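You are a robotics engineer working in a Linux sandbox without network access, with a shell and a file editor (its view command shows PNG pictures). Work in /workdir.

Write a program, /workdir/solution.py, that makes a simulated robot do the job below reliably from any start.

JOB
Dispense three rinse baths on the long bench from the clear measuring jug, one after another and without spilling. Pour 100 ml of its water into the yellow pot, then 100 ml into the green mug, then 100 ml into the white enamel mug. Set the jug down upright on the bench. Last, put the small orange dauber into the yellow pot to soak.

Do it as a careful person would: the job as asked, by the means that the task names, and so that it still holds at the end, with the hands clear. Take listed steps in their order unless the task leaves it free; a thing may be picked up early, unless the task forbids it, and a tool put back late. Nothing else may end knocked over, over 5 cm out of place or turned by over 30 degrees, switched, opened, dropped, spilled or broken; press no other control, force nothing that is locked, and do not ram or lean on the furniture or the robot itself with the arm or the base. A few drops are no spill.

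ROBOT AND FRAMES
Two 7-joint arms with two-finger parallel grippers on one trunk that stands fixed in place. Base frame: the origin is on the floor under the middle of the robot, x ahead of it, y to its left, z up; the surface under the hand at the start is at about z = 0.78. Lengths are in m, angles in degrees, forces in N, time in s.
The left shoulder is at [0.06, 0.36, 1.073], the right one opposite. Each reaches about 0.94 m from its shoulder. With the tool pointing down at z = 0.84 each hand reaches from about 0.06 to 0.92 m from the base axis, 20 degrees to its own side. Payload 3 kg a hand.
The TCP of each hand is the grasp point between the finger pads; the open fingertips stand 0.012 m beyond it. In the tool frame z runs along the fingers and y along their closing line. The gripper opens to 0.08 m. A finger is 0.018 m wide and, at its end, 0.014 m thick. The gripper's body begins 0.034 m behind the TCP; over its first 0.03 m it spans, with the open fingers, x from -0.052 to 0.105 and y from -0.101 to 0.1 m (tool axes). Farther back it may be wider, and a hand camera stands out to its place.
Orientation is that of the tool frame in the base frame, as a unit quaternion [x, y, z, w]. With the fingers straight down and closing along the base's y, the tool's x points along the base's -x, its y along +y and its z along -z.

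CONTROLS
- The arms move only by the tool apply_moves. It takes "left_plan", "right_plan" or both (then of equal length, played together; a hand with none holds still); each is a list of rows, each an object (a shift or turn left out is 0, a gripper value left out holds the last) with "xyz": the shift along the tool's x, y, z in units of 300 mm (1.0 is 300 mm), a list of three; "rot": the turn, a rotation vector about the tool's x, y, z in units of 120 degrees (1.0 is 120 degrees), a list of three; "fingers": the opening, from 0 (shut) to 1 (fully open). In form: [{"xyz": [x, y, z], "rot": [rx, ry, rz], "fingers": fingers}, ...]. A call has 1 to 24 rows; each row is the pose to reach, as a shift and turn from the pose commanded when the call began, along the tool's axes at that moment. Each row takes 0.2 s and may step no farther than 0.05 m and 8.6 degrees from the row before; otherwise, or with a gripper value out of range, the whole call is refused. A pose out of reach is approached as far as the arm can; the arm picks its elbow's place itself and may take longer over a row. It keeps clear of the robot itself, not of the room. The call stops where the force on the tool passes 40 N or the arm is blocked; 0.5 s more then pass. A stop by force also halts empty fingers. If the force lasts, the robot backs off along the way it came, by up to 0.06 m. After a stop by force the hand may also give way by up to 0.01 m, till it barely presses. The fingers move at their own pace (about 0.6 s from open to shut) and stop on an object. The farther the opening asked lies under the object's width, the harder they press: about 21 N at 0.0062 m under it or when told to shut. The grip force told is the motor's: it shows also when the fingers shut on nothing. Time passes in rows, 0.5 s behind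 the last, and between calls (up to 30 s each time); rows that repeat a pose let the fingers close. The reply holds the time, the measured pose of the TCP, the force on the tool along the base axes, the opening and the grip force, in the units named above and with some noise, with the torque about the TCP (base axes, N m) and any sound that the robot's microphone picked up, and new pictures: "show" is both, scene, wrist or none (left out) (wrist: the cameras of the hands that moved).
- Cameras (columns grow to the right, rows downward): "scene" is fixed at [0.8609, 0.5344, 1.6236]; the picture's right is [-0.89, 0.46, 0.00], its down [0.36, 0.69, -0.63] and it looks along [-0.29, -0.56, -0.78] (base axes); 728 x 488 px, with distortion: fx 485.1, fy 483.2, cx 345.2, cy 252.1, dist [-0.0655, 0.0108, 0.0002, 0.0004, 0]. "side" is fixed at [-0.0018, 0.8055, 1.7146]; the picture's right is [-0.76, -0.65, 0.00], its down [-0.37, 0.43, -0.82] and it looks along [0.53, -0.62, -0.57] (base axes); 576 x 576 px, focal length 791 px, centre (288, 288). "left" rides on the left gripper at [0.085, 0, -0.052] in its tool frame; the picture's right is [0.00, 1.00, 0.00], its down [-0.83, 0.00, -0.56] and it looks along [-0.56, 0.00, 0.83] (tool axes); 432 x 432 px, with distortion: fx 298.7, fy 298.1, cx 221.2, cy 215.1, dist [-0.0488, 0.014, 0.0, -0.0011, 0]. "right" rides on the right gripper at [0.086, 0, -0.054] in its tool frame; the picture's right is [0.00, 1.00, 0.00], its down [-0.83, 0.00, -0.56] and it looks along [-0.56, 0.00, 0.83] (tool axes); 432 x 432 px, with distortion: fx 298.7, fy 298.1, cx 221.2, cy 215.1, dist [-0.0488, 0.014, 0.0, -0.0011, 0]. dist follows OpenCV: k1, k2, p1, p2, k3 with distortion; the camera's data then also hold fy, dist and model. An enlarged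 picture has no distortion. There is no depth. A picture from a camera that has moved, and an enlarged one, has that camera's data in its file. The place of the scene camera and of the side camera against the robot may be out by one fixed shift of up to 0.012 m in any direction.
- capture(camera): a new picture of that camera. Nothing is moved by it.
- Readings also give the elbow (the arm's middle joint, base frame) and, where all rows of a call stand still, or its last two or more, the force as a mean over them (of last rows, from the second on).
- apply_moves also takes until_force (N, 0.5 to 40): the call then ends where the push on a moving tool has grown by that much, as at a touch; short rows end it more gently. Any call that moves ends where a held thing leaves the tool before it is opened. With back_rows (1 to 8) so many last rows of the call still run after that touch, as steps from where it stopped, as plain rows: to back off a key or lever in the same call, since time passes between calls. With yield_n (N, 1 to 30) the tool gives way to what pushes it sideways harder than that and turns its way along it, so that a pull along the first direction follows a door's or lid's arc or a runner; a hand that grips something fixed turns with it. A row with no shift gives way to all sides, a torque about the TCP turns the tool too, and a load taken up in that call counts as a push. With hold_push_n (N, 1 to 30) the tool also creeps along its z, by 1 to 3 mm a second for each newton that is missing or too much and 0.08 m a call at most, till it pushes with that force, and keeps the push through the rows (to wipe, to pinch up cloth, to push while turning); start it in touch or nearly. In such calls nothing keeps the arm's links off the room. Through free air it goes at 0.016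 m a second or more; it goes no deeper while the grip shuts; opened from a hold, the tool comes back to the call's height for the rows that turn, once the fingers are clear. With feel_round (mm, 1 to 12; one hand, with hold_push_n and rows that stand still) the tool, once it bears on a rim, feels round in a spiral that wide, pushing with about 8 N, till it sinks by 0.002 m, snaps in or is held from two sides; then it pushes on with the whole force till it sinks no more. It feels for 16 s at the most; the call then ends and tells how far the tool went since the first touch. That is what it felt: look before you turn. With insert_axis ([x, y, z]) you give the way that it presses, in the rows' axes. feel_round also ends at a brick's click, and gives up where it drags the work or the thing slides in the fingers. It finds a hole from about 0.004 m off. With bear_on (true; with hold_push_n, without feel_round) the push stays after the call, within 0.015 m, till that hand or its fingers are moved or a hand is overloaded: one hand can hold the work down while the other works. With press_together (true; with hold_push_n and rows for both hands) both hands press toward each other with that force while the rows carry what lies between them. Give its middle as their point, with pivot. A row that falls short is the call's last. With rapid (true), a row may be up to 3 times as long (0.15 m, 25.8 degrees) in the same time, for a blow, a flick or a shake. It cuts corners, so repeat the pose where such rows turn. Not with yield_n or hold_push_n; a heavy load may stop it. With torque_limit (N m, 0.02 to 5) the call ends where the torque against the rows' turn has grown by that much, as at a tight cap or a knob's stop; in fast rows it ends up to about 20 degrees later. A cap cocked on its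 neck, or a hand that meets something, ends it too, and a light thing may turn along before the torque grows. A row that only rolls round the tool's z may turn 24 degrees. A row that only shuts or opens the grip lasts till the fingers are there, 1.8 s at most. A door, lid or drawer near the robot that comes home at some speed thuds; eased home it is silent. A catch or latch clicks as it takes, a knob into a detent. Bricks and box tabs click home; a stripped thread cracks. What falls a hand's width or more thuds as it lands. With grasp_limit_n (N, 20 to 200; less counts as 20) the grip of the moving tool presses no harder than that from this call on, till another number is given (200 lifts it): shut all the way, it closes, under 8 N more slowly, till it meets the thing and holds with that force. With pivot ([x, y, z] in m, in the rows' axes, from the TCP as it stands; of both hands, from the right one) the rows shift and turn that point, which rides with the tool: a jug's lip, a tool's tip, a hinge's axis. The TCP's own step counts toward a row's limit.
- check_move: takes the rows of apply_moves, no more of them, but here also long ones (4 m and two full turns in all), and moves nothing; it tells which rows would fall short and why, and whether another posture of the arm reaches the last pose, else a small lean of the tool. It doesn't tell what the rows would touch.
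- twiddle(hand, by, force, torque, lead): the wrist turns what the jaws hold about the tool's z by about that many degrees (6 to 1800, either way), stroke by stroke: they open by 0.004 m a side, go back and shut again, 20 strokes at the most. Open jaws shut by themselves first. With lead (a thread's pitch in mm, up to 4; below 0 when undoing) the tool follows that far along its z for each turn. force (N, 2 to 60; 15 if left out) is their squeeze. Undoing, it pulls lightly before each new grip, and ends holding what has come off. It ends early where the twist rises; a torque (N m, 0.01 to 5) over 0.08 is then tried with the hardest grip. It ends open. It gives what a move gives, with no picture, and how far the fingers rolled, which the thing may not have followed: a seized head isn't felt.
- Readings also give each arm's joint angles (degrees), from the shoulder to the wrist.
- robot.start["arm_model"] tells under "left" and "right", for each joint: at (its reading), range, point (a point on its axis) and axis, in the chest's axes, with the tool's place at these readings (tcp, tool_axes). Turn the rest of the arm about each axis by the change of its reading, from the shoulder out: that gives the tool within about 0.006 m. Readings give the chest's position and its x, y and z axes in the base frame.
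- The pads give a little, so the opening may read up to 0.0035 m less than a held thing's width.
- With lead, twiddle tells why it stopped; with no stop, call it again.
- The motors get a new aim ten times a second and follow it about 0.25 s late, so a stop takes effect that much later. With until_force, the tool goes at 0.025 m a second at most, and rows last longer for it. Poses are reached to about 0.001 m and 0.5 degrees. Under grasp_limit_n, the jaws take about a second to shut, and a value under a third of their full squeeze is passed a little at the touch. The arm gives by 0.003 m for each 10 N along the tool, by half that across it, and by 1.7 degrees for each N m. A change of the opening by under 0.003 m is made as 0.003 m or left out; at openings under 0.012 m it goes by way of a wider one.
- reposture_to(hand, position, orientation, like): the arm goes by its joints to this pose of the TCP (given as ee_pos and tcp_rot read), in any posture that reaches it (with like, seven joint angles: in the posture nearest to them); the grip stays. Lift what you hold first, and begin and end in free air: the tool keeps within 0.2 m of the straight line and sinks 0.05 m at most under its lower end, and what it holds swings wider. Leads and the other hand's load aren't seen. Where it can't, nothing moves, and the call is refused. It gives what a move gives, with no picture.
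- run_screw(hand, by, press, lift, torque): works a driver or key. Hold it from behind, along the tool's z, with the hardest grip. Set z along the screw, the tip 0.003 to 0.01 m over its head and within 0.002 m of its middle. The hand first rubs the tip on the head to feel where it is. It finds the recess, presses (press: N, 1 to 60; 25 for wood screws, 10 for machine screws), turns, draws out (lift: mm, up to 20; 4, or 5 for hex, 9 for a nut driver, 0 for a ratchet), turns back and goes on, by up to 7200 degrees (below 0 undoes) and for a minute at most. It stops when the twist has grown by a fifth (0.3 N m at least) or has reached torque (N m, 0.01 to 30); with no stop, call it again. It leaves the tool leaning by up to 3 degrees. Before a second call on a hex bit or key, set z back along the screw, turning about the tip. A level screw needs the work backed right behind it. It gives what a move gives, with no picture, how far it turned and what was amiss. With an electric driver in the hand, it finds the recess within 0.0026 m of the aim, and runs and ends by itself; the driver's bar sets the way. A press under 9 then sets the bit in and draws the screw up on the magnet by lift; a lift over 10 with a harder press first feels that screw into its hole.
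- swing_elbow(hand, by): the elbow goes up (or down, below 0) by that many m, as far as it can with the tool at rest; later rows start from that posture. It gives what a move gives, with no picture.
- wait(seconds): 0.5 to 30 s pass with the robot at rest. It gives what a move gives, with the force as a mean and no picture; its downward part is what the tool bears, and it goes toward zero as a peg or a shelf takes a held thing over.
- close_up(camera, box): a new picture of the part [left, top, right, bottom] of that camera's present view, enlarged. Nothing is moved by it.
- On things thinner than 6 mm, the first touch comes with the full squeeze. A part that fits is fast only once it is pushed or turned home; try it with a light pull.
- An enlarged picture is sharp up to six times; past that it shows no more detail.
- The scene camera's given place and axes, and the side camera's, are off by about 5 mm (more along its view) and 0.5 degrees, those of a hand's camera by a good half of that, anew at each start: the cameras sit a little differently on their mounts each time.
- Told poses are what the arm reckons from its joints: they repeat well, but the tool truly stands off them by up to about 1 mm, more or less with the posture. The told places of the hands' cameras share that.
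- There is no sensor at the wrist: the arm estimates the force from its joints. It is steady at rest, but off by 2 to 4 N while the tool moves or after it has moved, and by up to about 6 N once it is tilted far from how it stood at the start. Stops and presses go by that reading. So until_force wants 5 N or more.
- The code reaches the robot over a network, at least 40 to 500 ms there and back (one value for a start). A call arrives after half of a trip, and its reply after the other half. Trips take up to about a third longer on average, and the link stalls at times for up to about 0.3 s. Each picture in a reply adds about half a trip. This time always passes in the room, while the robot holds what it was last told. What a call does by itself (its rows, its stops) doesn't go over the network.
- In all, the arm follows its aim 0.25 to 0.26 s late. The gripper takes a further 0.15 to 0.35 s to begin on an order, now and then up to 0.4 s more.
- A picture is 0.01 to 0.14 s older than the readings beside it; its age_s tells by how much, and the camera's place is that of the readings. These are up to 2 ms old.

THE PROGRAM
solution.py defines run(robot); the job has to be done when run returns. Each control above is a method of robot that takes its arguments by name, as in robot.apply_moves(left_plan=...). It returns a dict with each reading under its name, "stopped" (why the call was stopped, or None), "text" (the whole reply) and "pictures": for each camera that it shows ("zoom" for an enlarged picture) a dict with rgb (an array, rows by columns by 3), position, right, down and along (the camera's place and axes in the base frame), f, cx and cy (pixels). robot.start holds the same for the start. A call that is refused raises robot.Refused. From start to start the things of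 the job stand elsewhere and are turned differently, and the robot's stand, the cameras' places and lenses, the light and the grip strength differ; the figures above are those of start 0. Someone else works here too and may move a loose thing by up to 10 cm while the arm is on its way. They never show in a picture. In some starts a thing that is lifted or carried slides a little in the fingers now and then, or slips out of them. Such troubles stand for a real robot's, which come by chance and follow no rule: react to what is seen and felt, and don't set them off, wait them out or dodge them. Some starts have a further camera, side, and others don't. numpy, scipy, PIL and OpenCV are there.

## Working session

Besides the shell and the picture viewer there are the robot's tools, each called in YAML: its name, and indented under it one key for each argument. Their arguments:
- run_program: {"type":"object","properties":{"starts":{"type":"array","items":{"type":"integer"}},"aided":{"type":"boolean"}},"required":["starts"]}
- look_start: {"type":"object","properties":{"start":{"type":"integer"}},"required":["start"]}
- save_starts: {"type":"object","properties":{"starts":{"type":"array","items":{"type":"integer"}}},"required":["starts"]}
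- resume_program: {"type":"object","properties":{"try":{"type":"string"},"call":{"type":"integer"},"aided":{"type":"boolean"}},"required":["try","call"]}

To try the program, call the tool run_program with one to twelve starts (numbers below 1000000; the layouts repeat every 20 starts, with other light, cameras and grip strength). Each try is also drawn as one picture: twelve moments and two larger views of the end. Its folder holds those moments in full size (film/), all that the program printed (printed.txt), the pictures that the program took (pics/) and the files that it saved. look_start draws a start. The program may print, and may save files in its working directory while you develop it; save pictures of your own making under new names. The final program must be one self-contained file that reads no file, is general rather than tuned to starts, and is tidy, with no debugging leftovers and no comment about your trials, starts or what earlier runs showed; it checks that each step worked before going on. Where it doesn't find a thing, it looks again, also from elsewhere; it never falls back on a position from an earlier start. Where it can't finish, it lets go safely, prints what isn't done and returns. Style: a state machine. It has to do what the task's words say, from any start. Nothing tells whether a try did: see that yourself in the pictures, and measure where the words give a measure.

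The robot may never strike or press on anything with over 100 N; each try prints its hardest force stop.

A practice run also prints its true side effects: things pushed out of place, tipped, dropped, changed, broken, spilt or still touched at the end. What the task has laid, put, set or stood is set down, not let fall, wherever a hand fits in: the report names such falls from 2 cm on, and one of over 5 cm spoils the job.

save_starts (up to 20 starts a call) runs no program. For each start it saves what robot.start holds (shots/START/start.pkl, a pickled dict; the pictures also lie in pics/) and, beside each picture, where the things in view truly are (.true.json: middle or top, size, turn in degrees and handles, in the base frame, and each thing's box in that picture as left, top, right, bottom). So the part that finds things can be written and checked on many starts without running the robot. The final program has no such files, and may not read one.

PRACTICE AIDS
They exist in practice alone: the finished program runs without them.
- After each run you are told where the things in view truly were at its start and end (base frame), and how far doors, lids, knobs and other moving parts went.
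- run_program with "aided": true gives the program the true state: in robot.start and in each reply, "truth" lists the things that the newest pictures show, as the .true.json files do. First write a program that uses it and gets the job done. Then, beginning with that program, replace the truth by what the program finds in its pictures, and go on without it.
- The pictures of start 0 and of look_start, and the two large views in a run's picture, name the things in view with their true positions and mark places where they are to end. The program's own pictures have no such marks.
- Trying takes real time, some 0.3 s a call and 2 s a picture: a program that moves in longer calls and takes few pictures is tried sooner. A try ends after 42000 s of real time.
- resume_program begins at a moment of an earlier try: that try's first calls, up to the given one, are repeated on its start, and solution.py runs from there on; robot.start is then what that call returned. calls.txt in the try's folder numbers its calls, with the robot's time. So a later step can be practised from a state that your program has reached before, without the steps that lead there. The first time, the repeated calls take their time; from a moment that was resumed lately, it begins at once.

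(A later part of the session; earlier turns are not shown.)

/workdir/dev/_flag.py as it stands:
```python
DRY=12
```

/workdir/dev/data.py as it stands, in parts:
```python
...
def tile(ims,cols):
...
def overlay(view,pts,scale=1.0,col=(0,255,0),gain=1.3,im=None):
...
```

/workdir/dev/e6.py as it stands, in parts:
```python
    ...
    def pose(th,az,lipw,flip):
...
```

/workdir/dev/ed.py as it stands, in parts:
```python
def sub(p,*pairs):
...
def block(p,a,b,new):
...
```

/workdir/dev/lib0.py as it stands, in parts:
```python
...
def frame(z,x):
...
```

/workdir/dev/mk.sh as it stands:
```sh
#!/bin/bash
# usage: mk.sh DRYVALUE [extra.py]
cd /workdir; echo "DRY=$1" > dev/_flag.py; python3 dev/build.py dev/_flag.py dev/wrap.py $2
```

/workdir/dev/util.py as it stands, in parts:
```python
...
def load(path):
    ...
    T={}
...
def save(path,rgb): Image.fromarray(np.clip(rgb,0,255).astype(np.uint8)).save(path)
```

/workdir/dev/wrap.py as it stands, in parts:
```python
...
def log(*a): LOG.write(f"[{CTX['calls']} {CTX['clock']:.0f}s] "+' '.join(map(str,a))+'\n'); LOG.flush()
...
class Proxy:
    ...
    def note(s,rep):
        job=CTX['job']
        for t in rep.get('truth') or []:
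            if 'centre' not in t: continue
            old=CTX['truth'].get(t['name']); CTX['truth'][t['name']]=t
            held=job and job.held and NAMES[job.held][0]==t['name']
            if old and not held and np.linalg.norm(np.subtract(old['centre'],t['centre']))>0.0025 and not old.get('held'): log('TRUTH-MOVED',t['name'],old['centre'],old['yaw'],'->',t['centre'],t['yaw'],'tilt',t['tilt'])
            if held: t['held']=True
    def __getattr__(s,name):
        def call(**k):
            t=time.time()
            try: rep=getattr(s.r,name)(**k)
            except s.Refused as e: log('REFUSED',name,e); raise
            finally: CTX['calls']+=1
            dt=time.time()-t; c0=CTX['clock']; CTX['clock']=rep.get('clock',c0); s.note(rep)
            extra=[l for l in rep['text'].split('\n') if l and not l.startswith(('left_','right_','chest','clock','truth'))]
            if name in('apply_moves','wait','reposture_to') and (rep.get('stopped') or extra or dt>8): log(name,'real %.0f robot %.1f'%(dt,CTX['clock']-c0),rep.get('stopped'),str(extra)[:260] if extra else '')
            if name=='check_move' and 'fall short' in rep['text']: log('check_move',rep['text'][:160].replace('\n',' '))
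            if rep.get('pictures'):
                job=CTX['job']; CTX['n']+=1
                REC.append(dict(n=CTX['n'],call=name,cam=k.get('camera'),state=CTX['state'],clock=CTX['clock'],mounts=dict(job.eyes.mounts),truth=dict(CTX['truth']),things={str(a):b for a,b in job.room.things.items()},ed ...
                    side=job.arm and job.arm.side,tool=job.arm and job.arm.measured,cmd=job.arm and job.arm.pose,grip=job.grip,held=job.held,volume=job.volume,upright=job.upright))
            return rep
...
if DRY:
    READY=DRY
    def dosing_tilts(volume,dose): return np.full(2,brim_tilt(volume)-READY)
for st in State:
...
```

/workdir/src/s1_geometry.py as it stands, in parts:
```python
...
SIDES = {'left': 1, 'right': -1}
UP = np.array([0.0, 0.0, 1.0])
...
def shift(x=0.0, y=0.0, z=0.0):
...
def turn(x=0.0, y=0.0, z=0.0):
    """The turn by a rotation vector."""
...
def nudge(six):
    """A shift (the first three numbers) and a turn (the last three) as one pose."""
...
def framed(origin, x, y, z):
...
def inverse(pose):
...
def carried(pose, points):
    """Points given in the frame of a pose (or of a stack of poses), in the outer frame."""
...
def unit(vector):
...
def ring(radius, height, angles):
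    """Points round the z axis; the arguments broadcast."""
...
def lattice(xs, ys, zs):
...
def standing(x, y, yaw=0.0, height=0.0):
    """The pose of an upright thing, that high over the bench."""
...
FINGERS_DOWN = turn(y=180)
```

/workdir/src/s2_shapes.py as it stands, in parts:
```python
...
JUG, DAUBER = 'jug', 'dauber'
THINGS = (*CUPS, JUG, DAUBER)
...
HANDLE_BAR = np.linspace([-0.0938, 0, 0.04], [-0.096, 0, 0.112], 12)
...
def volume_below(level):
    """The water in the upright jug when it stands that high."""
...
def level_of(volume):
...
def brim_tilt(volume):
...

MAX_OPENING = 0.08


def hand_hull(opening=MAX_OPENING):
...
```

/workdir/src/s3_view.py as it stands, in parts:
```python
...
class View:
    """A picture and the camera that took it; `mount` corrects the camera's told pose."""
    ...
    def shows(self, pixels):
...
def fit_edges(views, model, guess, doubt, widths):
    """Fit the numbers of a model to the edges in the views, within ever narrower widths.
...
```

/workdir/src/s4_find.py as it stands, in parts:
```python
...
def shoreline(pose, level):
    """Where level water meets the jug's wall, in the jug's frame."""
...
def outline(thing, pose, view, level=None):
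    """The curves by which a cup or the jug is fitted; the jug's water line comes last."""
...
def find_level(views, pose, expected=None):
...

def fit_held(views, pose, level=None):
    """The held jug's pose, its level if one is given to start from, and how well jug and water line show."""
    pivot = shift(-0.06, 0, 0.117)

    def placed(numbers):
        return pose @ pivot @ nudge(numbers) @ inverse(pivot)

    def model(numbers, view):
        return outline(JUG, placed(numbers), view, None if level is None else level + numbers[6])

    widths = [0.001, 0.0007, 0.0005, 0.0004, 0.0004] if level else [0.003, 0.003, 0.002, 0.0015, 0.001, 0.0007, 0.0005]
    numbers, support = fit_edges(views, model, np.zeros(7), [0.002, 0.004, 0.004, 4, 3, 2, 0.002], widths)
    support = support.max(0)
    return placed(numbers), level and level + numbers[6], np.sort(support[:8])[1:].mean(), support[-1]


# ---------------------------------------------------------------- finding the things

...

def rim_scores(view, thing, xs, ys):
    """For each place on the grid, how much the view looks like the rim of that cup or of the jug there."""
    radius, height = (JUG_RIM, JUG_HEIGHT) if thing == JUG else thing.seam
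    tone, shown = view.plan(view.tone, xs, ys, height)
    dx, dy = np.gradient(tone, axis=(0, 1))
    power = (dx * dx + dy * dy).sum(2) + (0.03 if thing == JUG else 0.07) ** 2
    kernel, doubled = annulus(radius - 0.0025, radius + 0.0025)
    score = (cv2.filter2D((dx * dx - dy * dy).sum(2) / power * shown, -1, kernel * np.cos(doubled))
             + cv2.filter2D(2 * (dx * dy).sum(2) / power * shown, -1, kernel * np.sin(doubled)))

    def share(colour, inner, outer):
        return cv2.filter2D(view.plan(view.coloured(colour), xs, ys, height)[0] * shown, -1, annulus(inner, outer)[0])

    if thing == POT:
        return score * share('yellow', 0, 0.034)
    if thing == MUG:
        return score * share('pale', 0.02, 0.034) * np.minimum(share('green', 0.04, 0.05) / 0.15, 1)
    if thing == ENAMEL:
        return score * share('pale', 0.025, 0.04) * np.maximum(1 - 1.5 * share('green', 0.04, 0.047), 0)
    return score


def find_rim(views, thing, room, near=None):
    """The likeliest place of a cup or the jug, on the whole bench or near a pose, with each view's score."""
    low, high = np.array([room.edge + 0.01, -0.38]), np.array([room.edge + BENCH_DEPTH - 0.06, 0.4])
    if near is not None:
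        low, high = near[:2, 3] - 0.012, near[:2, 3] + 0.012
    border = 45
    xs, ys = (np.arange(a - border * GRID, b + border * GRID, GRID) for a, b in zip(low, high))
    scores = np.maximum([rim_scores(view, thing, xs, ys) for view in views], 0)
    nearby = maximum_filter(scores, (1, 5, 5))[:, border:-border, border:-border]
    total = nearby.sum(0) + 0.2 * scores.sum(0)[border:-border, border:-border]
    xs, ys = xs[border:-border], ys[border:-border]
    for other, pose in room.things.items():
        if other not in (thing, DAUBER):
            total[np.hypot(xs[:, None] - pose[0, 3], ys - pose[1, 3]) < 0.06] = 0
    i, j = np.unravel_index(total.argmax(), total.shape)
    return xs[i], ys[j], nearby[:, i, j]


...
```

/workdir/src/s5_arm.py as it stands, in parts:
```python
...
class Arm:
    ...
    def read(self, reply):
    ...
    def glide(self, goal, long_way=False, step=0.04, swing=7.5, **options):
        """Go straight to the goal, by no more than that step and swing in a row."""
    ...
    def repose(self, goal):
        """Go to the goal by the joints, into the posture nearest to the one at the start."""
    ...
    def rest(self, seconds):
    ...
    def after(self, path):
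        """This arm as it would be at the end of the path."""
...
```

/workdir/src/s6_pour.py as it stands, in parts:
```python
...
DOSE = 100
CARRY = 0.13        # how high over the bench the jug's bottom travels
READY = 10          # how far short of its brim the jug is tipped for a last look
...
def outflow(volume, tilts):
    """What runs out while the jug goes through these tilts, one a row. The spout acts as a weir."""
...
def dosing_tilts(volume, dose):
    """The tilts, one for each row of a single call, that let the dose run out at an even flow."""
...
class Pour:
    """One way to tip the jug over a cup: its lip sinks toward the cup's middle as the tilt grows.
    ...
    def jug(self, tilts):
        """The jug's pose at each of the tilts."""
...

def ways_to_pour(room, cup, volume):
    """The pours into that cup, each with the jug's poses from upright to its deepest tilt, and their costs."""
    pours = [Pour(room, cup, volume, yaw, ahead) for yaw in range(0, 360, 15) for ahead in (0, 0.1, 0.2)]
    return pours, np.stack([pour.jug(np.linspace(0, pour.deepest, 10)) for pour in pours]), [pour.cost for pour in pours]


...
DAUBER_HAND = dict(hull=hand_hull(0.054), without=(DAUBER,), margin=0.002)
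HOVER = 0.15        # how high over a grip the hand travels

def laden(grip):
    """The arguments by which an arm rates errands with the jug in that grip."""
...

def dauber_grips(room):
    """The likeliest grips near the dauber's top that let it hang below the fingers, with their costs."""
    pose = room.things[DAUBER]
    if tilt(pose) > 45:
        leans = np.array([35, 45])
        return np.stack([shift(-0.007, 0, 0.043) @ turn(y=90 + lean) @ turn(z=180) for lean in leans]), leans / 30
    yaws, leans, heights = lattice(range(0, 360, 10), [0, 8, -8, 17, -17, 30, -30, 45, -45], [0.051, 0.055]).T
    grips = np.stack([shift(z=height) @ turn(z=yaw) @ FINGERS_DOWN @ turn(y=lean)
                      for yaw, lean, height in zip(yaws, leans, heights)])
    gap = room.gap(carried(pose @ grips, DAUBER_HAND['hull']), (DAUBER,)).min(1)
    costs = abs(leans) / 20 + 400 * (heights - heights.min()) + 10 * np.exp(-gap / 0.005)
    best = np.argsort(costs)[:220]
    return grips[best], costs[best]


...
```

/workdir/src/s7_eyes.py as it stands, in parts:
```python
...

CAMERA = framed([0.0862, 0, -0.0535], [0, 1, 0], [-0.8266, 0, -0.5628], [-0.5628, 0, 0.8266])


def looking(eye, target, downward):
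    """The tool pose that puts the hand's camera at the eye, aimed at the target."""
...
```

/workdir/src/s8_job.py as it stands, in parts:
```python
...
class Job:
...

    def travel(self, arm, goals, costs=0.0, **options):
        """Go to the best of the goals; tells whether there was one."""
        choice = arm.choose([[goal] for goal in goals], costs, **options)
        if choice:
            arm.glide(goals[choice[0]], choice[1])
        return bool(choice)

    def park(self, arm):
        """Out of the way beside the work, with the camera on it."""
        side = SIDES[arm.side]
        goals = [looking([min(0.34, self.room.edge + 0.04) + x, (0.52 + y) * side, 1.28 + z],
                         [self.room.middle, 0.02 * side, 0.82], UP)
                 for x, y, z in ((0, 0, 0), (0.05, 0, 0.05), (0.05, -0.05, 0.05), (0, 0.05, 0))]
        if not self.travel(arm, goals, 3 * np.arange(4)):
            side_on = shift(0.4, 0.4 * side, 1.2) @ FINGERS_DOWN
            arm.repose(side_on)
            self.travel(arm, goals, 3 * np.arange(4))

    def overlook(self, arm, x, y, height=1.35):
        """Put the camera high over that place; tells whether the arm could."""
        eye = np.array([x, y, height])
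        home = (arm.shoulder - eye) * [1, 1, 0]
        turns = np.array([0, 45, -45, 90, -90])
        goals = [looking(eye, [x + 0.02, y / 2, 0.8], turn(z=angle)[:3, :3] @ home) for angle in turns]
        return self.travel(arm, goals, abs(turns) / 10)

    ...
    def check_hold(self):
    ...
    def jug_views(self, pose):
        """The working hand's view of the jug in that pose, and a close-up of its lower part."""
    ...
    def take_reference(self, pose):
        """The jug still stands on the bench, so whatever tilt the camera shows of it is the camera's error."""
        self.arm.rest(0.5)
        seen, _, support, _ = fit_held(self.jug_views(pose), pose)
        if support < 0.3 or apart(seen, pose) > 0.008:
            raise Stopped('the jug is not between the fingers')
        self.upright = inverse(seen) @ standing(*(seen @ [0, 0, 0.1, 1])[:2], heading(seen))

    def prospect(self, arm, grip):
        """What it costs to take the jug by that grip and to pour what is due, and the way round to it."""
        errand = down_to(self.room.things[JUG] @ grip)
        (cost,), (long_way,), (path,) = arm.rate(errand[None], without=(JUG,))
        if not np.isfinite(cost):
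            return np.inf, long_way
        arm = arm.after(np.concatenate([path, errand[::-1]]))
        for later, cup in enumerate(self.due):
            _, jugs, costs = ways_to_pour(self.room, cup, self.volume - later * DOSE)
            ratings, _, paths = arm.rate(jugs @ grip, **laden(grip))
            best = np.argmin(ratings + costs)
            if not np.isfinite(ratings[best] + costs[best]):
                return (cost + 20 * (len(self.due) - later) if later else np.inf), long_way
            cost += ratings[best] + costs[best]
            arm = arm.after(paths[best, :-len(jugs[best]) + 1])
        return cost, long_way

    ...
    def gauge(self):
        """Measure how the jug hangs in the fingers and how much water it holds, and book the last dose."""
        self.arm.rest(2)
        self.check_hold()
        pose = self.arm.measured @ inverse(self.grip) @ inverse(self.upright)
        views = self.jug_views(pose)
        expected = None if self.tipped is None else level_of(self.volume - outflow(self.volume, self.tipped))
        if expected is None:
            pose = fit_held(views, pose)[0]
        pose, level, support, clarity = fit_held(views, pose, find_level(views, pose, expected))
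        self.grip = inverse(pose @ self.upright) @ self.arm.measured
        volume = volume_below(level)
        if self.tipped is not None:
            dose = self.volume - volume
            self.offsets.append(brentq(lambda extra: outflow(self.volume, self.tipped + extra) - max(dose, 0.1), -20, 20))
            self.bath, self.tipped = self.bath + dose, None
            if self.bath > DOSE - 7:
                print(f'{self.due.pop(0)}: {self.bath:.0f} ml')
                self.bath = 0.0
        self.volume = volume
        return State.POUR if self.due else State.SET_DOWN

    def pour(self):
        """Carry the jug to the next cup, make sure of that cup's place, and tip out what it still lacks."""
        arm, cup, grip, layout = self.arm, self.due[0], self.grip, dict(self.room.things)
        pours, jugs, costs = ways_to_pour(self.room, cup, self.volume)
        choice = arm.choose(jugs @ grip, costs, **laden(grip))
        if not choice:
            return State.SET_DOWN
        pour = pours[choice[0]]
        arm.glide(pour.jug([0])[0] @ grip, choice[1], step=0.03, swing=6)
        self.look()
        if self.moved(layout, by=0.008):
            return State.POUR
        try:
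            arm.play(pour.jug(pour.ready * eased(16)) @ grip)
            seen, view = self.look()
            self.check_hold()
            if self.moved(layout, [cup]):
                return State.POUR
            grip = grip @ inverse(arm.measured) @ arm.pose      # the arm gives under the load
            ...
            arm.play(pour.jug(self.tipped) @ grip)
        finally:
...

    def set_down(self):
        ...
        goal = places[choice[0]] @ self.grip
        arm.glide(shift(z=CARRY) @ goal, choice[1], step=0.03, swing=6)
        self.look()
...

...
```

View /workdir/runs/015_start0/film.png

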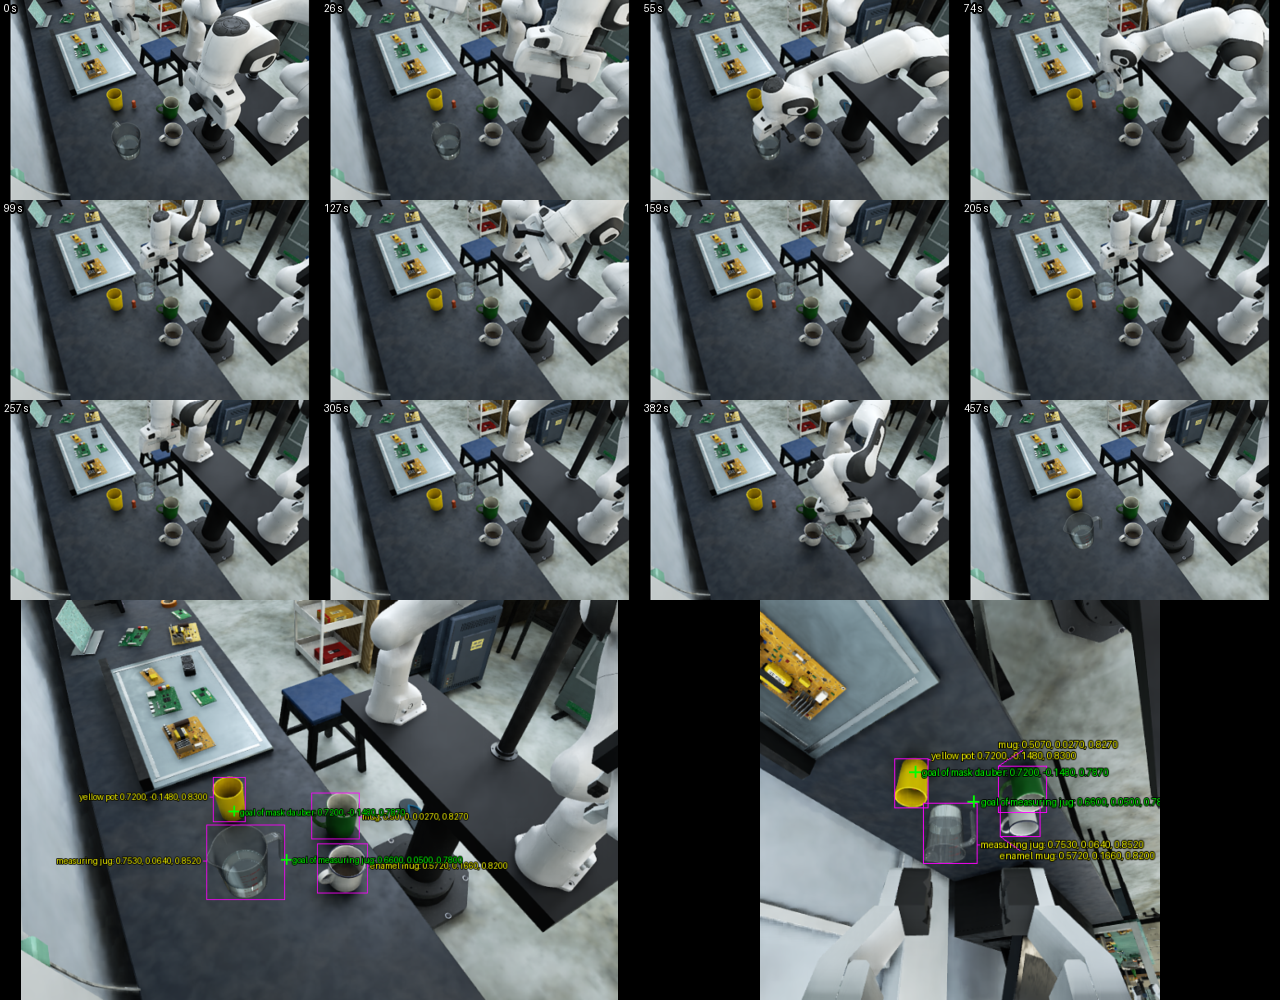

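```bash
cd /workdir/dev; sed -i "s/if l and not l.startswith(('left_'/if l and 'joints allow' not in l and not l.startswith(('left_'/; s/or extra or dt>8)/or extra or dt>40)/" wrap.py
cat >> data.py <<'E'
def record(d):
    from s3_view import View
    R=pickle.load(open(d+'/rec.pkl','rb')); files=sorted(glob.glob(d+'/pics/*.png')); files=[f for f in files if not os.path.basename(f).startswith('000')]
    P=[r for r in R if 'n' in r]; assert len(P)==len(files),(len(P),len(files))
    for r,f in zip(P,files):
        r['file']=f; r['view']=(lambda f=f,r=r:View(load(f),r['mounts'][r['cam']],r['cam']))
        r['things']={next(t for t in THINGS if str(t)==k):v for k,v in r['things'].items()}
    return P,[r for r in R if 'pour' in r]
E
cat > t_show.py <<'E'
from data import *
P,_=record(sys.argv[1]); sel=eval('[r for r in P if '+sys.argv[2]+']'); sz=int(sys.argv[4]) if len(sys.argv)>4 else 390; ims=[]
for r in sel:
    im=cv2.resize(r['view']().rgb,(sz,sz),interpolation=cv2.INTER_AREA); im=np.clip(im*1.2,0,255).astype(np.uint8); cv2.putText(im,f"{r['n']} {r['state']} {r['cam']} {r['clock']:.0f}",(3,12),0,0.45,(255,255,0)); ims.append(im)
save('m.png',tile(ims,int(sys.argv[3])))
E
python3 t_show.py ../runs/015_start0 "r['state']=='gauge'" 4; cp m.png m2.png; python3 t_show.py ../runs/015_start0 "r['state']=='pour'" 4 360
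```

```text
(no output)
```

View /workdir/dev/m2.png

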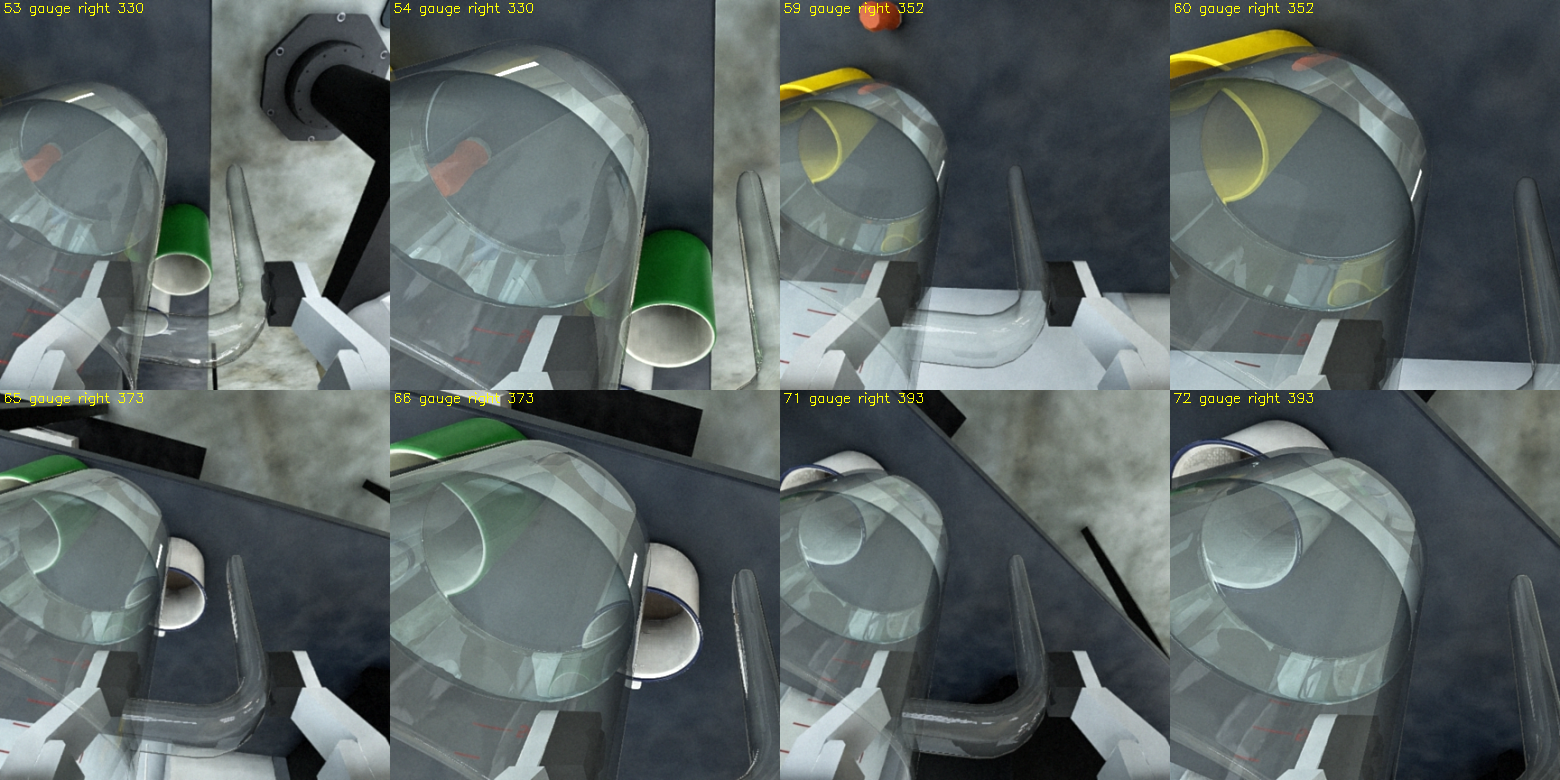

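View /workdir/dev/m.png

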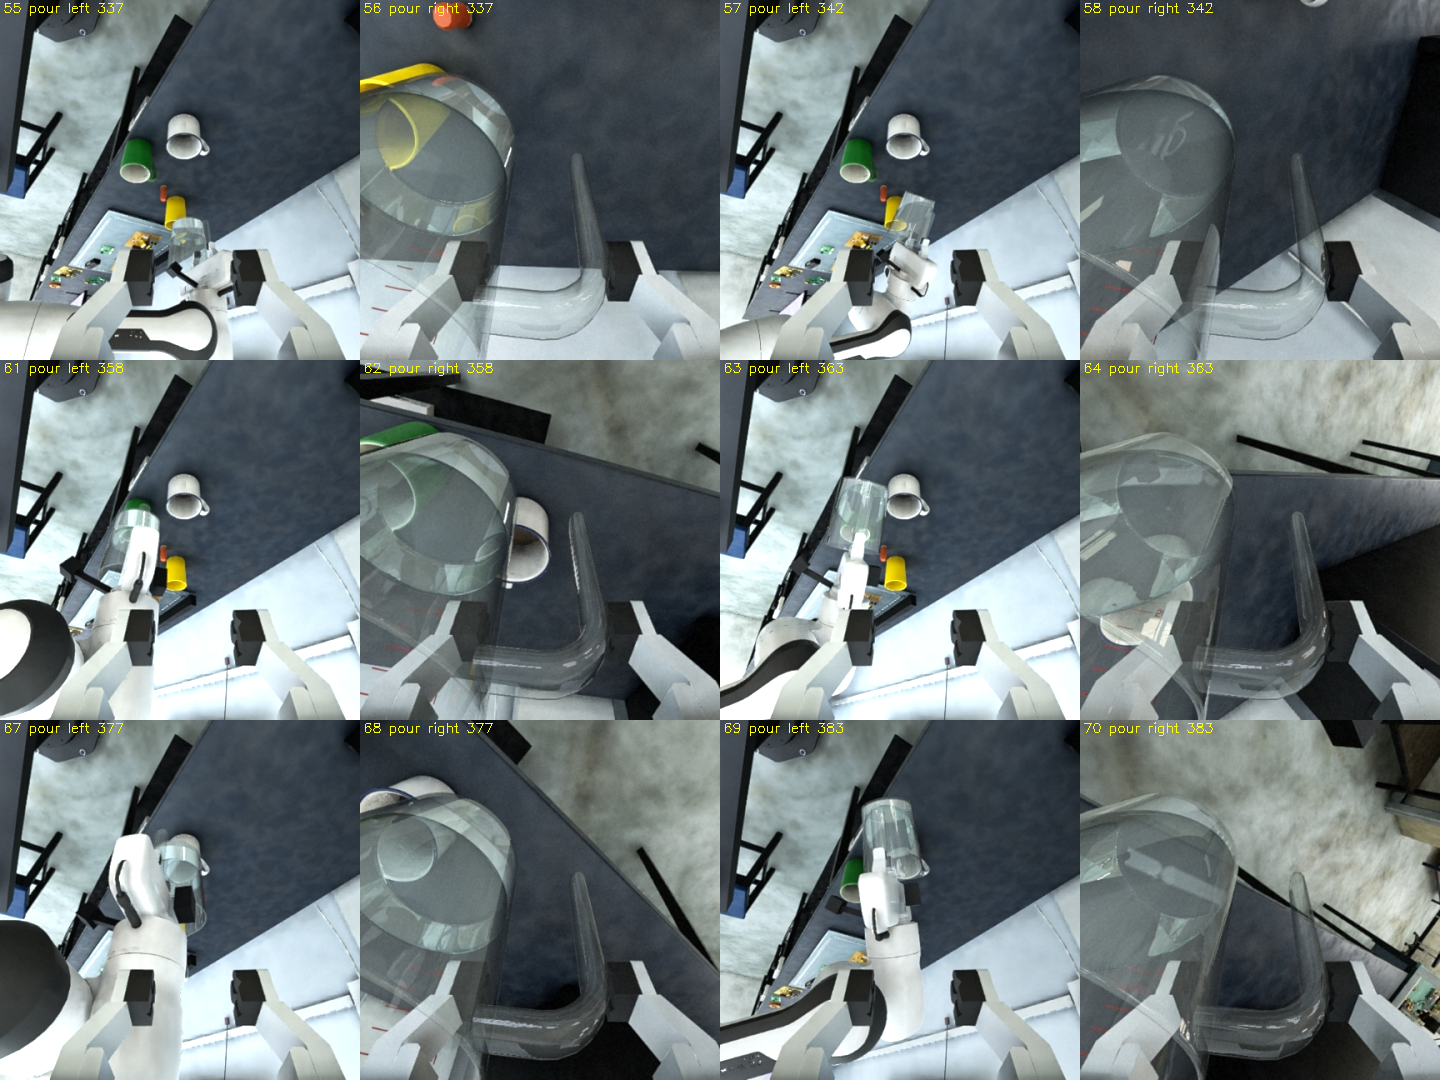

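```bash
cd /workdir/dev; cat > t_held.py <<'E'
from data import *
from s4_find import *
np.set_printoptions(suppress=True,linewidth=200,precision=2)
P,_=record('../runs/015_start0'); G=[r for r in P if r['state']=='gauge']
base=inverse(G[2]['grip'])@inverse(G[2]['upright']); ims=[]
pivot=shift(-0.06,0,0.117)
for a,b in zip(G[::2],G[1::2]):
    V=[a['view'](),b['view']()]; pose=a['tool']@base
    def model(n,view):
        T=pose@pivot@nudge(n)@inverse(pivot); C=outline(JUG,T,view); C.append((carried(T,shoreline(turn(n[7],n[8],0)@T,0.0555+n[6])),False)); return C
    for doubt in ([1e-6]*3+[1e-3]*3+[0.002,1e-3,1e-3],[1e-6]*3+[1e-3]*3+[0.002,2,2],[0.0003]*3+[0.3]*3+[0.002,1e-3,1e-3],[0.0003]*3+[0.3]*3+[0.002,2,2]):
        n,sup=fit_edges(V,model,np.zeros(9),doubt,[0.001,0.0007,0.0005,0.0004,0.0003,0.0003,0.0003])
        print(a['n'],'%.1f'%volume_below(0.0555+n[6]),1000*n[:3],n[3:6],n[7:],sup.max(0))
    ims.append(overlay(V[1],np.vstack([c for c,r in model(n,V[1])]),780/V[1].size[0]))
print(V[1].size); save('m.png',tile(ims,2))
E
python3 t_held.py
```

```text
53 404.0 [-0. -0.  0.] [-0.  0. -0.] [-0.  0.] [0.68 0.77 0.2  0.72 0.18 0.48 0.65 0.43 0.51]
53 397.5 [ 0. -0.  0.] [-0. -0. -0.] [-0.82 -1.49] [0.68 0.77 0.2  0.72 0.18 0.48 0.65 0.43 0.55]
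53 403.8 [-0.22 -0.33  0.37] [ 0.14 -0.16 -0.27] [-0. -0.] [0.67 0.76 0.27 0.7  0.2  0.47 0.65 0.3  0.63]
53 400.1 [-0.15 -0.21  0.23] [ 0.06 -0.15 -0.16] [-0.62 -0.94] [0.68 0.76 0.22 0.69 0.19 0.5  0.65 0.36 0.59]
59 399.9 [-0. -0. -0.] [ 0.  0. -0.] [0. 0.] [0.25 0.56 0.64 0.59 0.45 0.35 0.13 0.45 0.55]
59 396.2 [-0.  0. -0.] [0. 0. 0.] [-1.65  0.97] [0.25 0.56 0.64 0.59 0.45 0.35 0.13 0.45 0.6 ]
59 405.2 [-0.35 -0.45  0.29] [ 0.38 -0.04 -0.24] [0. 0.] [0.4  0.57 0.74 0.68 0.54 0.34 0.15 0.49 0.6 ]
59 397.1 [-0.23 -0.23  0.06] [ 0.26  0.02 -0.04] [-1.66  0.69] [0.37 0.58 0.58 0.69 0.52 0.33 0.18 0.45 0.65]
65 402.3 [ 0. -0.  0.] [-0. -0. -0.] [-0.  0.] [0.44 0.46 0.36 0.58 0.26 0.37 0.18 0.64 0.52]
65 392.2 [0. 0. 0.] [ 0. -0.  0.] [-2.29 -0.27] [0.44 0.46 0.36 0.58 0.26 0.37 0.18 0.64 0.62]
65 404.0 [ 0.11 -0.26  0.12] [ 0.14  0.04 -0.14] [-0.  0.] [0.49 0.47 0.29 0.66 0.25 0.36 0.19 0.61 0.53]
65 392.2 [ 0.14 -0.06 -0.03] [0.04 0.05 0.04] [-2.29 -0.2 ] [0.47 0.46 0.4  0.64 0.25 0.37 0.21 0.66 0.62]
71 392.5 [-0. -0. -0.] [ 0.  0. -0.] [-0. -0.] [0.41 0.48 0.64 0.54 0.06 0.08 0.05 0.26 0.61]
71 390.2 [-0.  0. -0.] [0. 0. 0.] [-1.65 -0.75] [0.41 0.48 0.64 0.54 0.06 0.08 0.05 0.26 0.72]
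71 398.7 [-0.31 -0.21  0.37] [ 0.3   0.05 -0.39] [-0. -0.] [0.44 0.49 0.69 0.62 0.09 0.13 0.03 0.67 0.6 ]
71 393.2 [-0.43 -0.22  0.4 ] [ 0.26  0.03 -0.36] [-1.29 -1.17] [0.43 0.49 0.69 0.63 0.11 0.16 0.02 0.69 0.75]
[432 432]
```

View /workdir/dev/m.png

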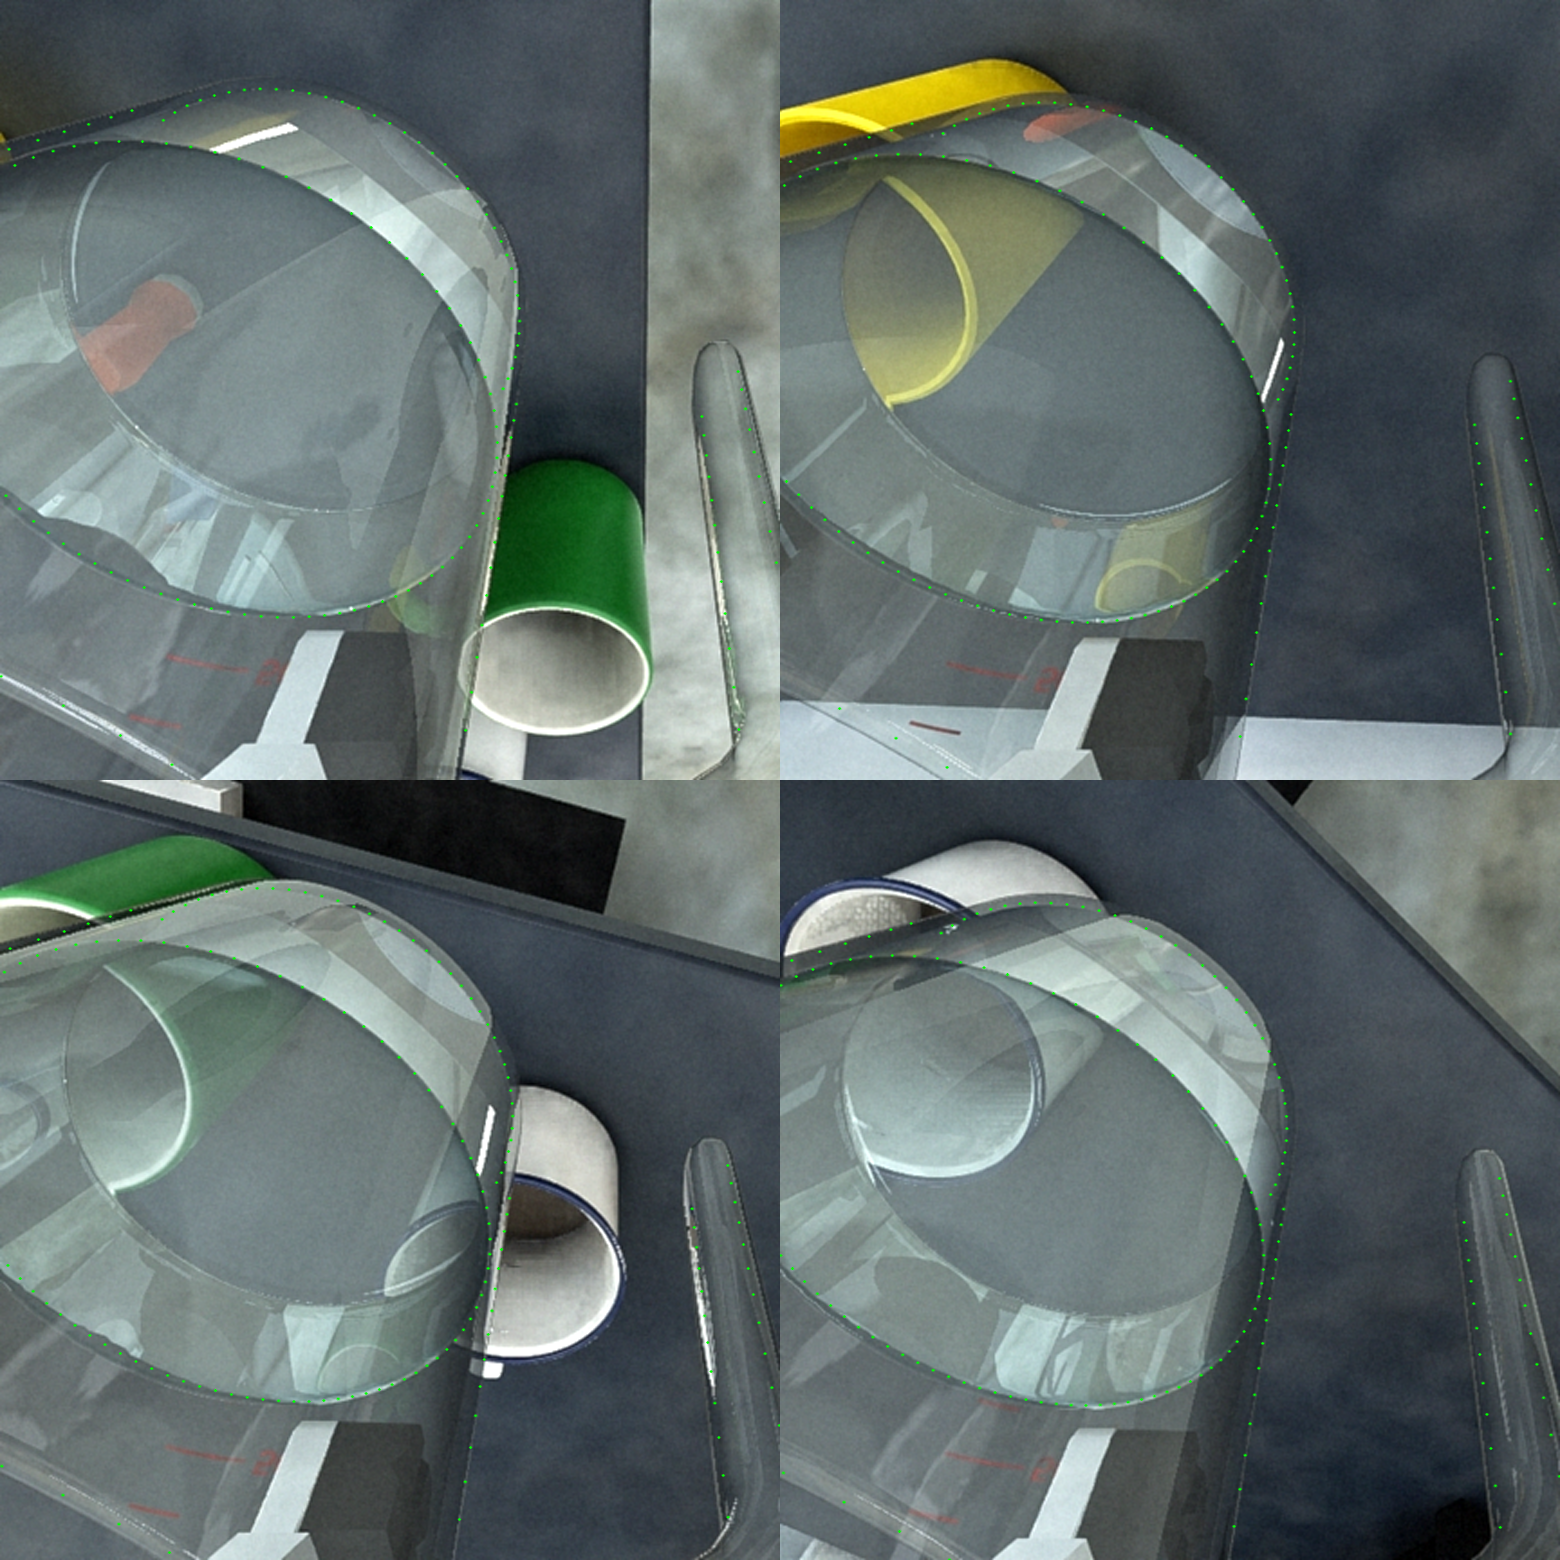

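```bash
cd /workdir/dev; python3 - <<'E'
from ed import *
block('s4_find.py',"def fit_held(","# ---------------------------------------------------------------- finding the things",'''def fit_held(views, pose, level=None, loose=False):
    """The jug's pose from close by, its level if one is given to start from, and how well each curve shows."""
    pivot = shift(-0.06, 0, 0.117)

    def placed(numbers):
        return pose @ pivot @ nudge(numbers) @ inverse(pivot)

    def model(numbers, view):
        return outline(JUG, placed(numbers), view, None if level is None else level + numbers[6])

    doubt = [0.002, 0.003, 0.003, 3, 3, 2] if loose else [0.0003] * 3 + [0.3] * 3
    widths = [0.003, 0.003, 0.002, 0.0015] * loose + [0.001, 0.0007, 0.0005, 0.0004, 0.0003, 0.0003]
    numbers, support = fit_edges(views, model, np.zeros(7), doubt + [0.002], widths)
    return placed(numbers), level and level + numbers[6], support.max(0)


def track_held(views, pose):
    """The held jug's pose and how well it shows. It is taken to have slid only where that fits clearly better."""
    (kept, _, support), (slid, _, other) = (fit_held(views, pose, loose=loose) for loose in (False, True))
    return (slid, other.mean()) if other.mean() > support.mean() + 0.06 else (kept, support.mean())


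''')
sub('s4_find.py',"def rim_scores(view, thing, xs, ys):","def rim_scores(view, thing, xs, ys, partly):",
'''looks like the rim of that cup or of the jug there."""''','''looks like the rim of that cup or of the jug there.

    With `partly`, a rim that runs out of the picture is judged by the part that shows.
    """''',
"""
    def share(colour, inner, outer):""","""    if partly:
        score /= np.maximum(cv2.filter2D(shown.astype(np.float32), -1, kernel), 0.5)

    def share(colour, inner, outer):""",
"rim_scores(view, thing, xs, ys) for view","rim_scores(view, thing, xs, ys, near is not None) for view")
sub('s6_pour.py','''def ways_to_pour(room, cup, volume):
    """The pours into that cup, each with the jug's poses from upright to its deepest tilt, and their costs."""
    pours = [Pour(room, cup, volume, yaw, ahead) for yaw in range(0, 360, 15) for ahead in (0, 0.1, 0.2)]
    return pours, np.stack([pour.jug(np.linspace(0, pour.deepest, 10)) for pour in pours]), [pour.cost for pour in pours]
''','''def ways_to_pour(room, cup, volume, watcher):
    """The pours into that cup, each with the jug's poses from upright to its deepest tilt, and their costs.

    Pours toward the watching hand cost less, since the jug does not hide the cup from it.
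    """
    pours = [Pour(room, cup, volume, yaw, ahead) for yaw in range(0, 360, 15) for ahead in (0, 0.1, 0.2)]
    sight = unit((watcher - room.things[cup])[:2, 3])
    costs = [pour.cost + 3 * max(0.5 - sight @ pour.frame[:2, 0], 0) for pour in pours]
    return pours, np.stack([pour.jug(np.linspace(0, pour.deepest, 10)) for pour in pours]), costs
''','''def dauber_grips(room):''','''def gauging_poses(room, grip):
    """Tool poses in which the hand's camera sees the carried jug against bare bench, with their costs."""
    places = lattice(room.edge + np.arange(0.0, 0.4, 0.04), np.arange(-0.24, 0.33, 0.04), range(0, 360, 20))
    jugs = np.stack([standing(*place, CARRY) for place in places])
    eye = (grip @ CAMERA)[:3, 3]
    points = np.vstack([ring(0.05, np.array([[0.0], [0.05]]), np.arange(0, 360, 30)), HANDLE_BAR[:5:2]])
    costs = 0
    for height in (0.0, 0.07):
        behind = carried(jugs, eye + (points - eye) * (eye[2] + CARRY - height) / (eye[2] - points[:, 2:]))
        gap = np.minimum(room.gap(behind, (JUG,)), behind[..., 0] - room.edge)
        costs = costs + 10 * np.clip(1 - gap / 0.025, 0, 1).mean(1)
    near = np.linalg.norm((jugs @ grip)[:, :2, 3] - [0.06, 0], axis=1) < 0.75
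    best = np.argsort(np.where(near, costs, np.inf))[:400]
    return jugs[best] @ grip, costs[best]


def dauber_grips(room):''')
sub('s7_eyes.py',"""CAMERA = framed([0.0862, 0, -0.0535], [0, 1, 0], [-0.8266, 0, -0.5628], [-0.5628, 0, 0.8266])


""","")
sub('s2_shapes.py',"MAX_OPENING = 0.08\n","MAX_OPENING = 0.08\nCAMERA = framed([0.0862, 0, -0.0535], [0, 1, 0], [-0.8266, 0, -0.5628], [-0.5628, 0, 0.8266])\n")
sub('s8_job.py',"seen, _, support, _ = fit_held(self.jug_views(pose), pose)\n        if support < 0.3","seen, support = track_held(self.jug_views(pose), pose)\n        if support < 0.3",
"ways_to_pour(self.room, cup, self.volume - later * DOSE)","ways_to_pour(self.room, cup, self.volume - later * DOSE, watcher)",
"        arm = arm.after(np.concatenate([path, errand[::-1]]))\n        for later","        arm, watcher = arm.after(np.concatenate([path, errand[::-1]])), self.parking(self.other(arm))[0]\n        for later",
"ways_to_pour(self.room, cup, self.volume)","ways_to_pour(self.room, cup, self.volume, self.other(arm).pose)",
"""    def travel(self, arm, goals, costs=0.0, **options):""","""    def other(self, arm):
        return self.arms['left' if arm.side == 'right' else 'right']

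    def travel(self, arm, goals, costs=0.0, **options):""",
"arm.glide(goals[choice[0]], choice[1])","arm.glide(goals[choice[0]], choice[1], **(CAREFULLY if 'hull' in options else {}))",
"arm.glide(pour.jug([0])[0] @ grip, choice[1], step=0.03, swing=6)","arm.glide(pour.jug([0])[0] @ grip, choice[1], **CAREFULLY)",
"arm.glide(shift(z=CARRY) @ goal, choice[1], step=0.03, swing=6)","arm.glide(shift(z=CARRY) @ goal, choice[1], **CAREFULLY)")
sub('s6_pour.py',"HOVER = 0.15 ","CAREFULLY = dict(step=0.03, swing=6)\nHOVER = 0.15 ")
block('s8_job.py',"    def park(self, arm):","    def overlook(",'''    def parking(self, arm):
        """Poses out of the way beside the work, with the camera on it; the best comes first."""
        side = SIDES[arm.side]
        return [looking([min(0.34, self.room.edge + 0.04) + x, (0.52 + y) * side, 1.28 + z],
                        [self.room.middle, 0.02 * side, 0.82], UP)
                for x, y, z in ((0, 0, 0), (0.05, 0, 0.05), (0.05, -0.05, 0.05), (0, 0.05, 0))]

    def park(self, arm):
        if not self.travel(arm, self.parking(arm), 3 * np.arange(4)):
            arm.repose(shift(0.4, 0.4 * SIDES[arm.side], 1.2) @ FINGERS_DOWN)
            self.travel(arm, self.parking(arm), 3 * np.arange(4))

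''')
block('s8_job.py',"        self.arm.rest(2)\n        self.check_hold()","        self.grip = inverse(pose @",'''        self.travel(self.arm, *gauging_poses(self.room, self.grip), **laden(self.grip))
        self.arm.rest(1.5)
        self.check_hold()
        pose = self.arm.measured @ inverse(self.grip) @ inverse(self.upright)
        views = self.jug_views(pose)
        expected = None if self.tipped is None else level_of(self.volume - outflow(self.volume, self.tipped))
        pose, support = track_held(views, pose)
        pose, level, support = fit_held(views, pose, find_level(views, pose, expected))
''')
s=open('wrap.py').read()
s=s.replace("t['yaw'],'tilt',t['tilt'])","t['yaw'],'tilt',t['tilt'],'tcp dist',[[round(float(np.linalg.norm(np.subtract(p,old['centre']))),2) for p in (CTX.get(k,(0,0,0)),rep.get(k,(0,0,0)))] for k in ('left_ee_pos','right_ee_pos')])")
s=s.replace("            if held: t['held']=True\n","""            if held:
                t['held']=True; k=job.arm.side
                if k+'_ee_pos' in rep:
                    rel=1000*Rotation.from_quat(rep[k+'_tcp_rot']).inv().apply(np.subtract(t['centre'],rep[k+'_ee_pos'])); t['rel']=old.get('rel',rel)
                    if np.linalg.norm(rel-t['rel'])>3.2: log('SLID',t['name'],t['rel'].round(1),'->',rel.round(1),'tilt',t['tilt'],'z',t['foot_top_z'],'o',rep[k+'_opening']); t['rel']=rel
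                elif 'rel' in old: t['rel']=old['rel']
        for k in ('left_ee_pos','right_ee_pos'):
            if k in rep: CTX[k]=rep[k]
""")
s=s.replace("    READY=DRY\n    def dosing_tilts(volume,dose): return np.full(2,brim_tilt(volume)-READY)","    def dosing_tilts(volume,dose): return np.full(2,brim_tilt(volume)-READY)")
open('wrap.py','w').write(s)
E
sed -i 's/ways_to_pour(job.room,cup,450)/ways_to_pour(job.room,cup,450,0)/' t_dbg.py; python3 t_dbg.py | cut -c1-150 | head -12; ./mk.sh 1
```

```text
0 l:jug down(0.54 -0.15 0) r:jug pour pour pour down(0.74 0.09 59) r:dauber[lean17 z0.051 gap0.019] drop 0.027 t4
1 l:jug down(0.45 0.03 0) r:jug pour pour pour down(0.68 0.06 119) l:dauber[lean17 z0.051 gap0.021] drop 0.027 t4
2 r:jug down(0.58 -0.09 0) r:jug pour pour pour down(0.78 -0.12 29) r:dauber[lean0 z0.051 gap0.041] drop 0.027 t3
3 l:jug pour pour pour down(0.50 0.06 -150) l:dauber[lean8 z0.051 gap0.019] drop 0.027 t3
4 r:jug down(0.54 0.15 0) l:jug pour pour pour down(0.77 0.00 -29) r:dauber[lean17 z0.051 gap0.019] drop 0.027 t4
5 r:jug pour pour pour down(0.58 0.12 89) l:dauber[lean0 z0.051 gap0.049] drop 0.027 t4
6 l:jug pour pour pour down(0.75 0.12 -89) l:dauber[lean0 z0.051 gap0.025] drop 0.027 t3
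7 r:jug pour pour pour down(0.75 0.06 59) l:dauber[lean17 z0.051 gap0.015] drop 0.027 t3
8 l:jug down(0.55 0.00 0) r:jug pour down(0.55 0.00 0) l:jug pour pour down(0.55 0.06 -29) r:dauber[lean0 z0.051 gap0.037] drop 0.027 t4
9 l:jug down(0.65 0.06 0) r:jug pour pour pour down(0.67 0.06 119) r:dauber[lean8 z0.051 gap0.033] drop 0.027 t2
10 l:jug down(0.54 -0.15 0) r:jug pour pour pour down(0.74 0.09 89) l:dauber[lean0 z0.051 gap0.004] drop 0.027 t4
11 r:jug down(0.60 -0.06 0) r:jug pour pour pour down(0.70 0.09 89) r:dauber[lean0 z0.051 gap0.035] drop 0.027 t4
1500 lines
```

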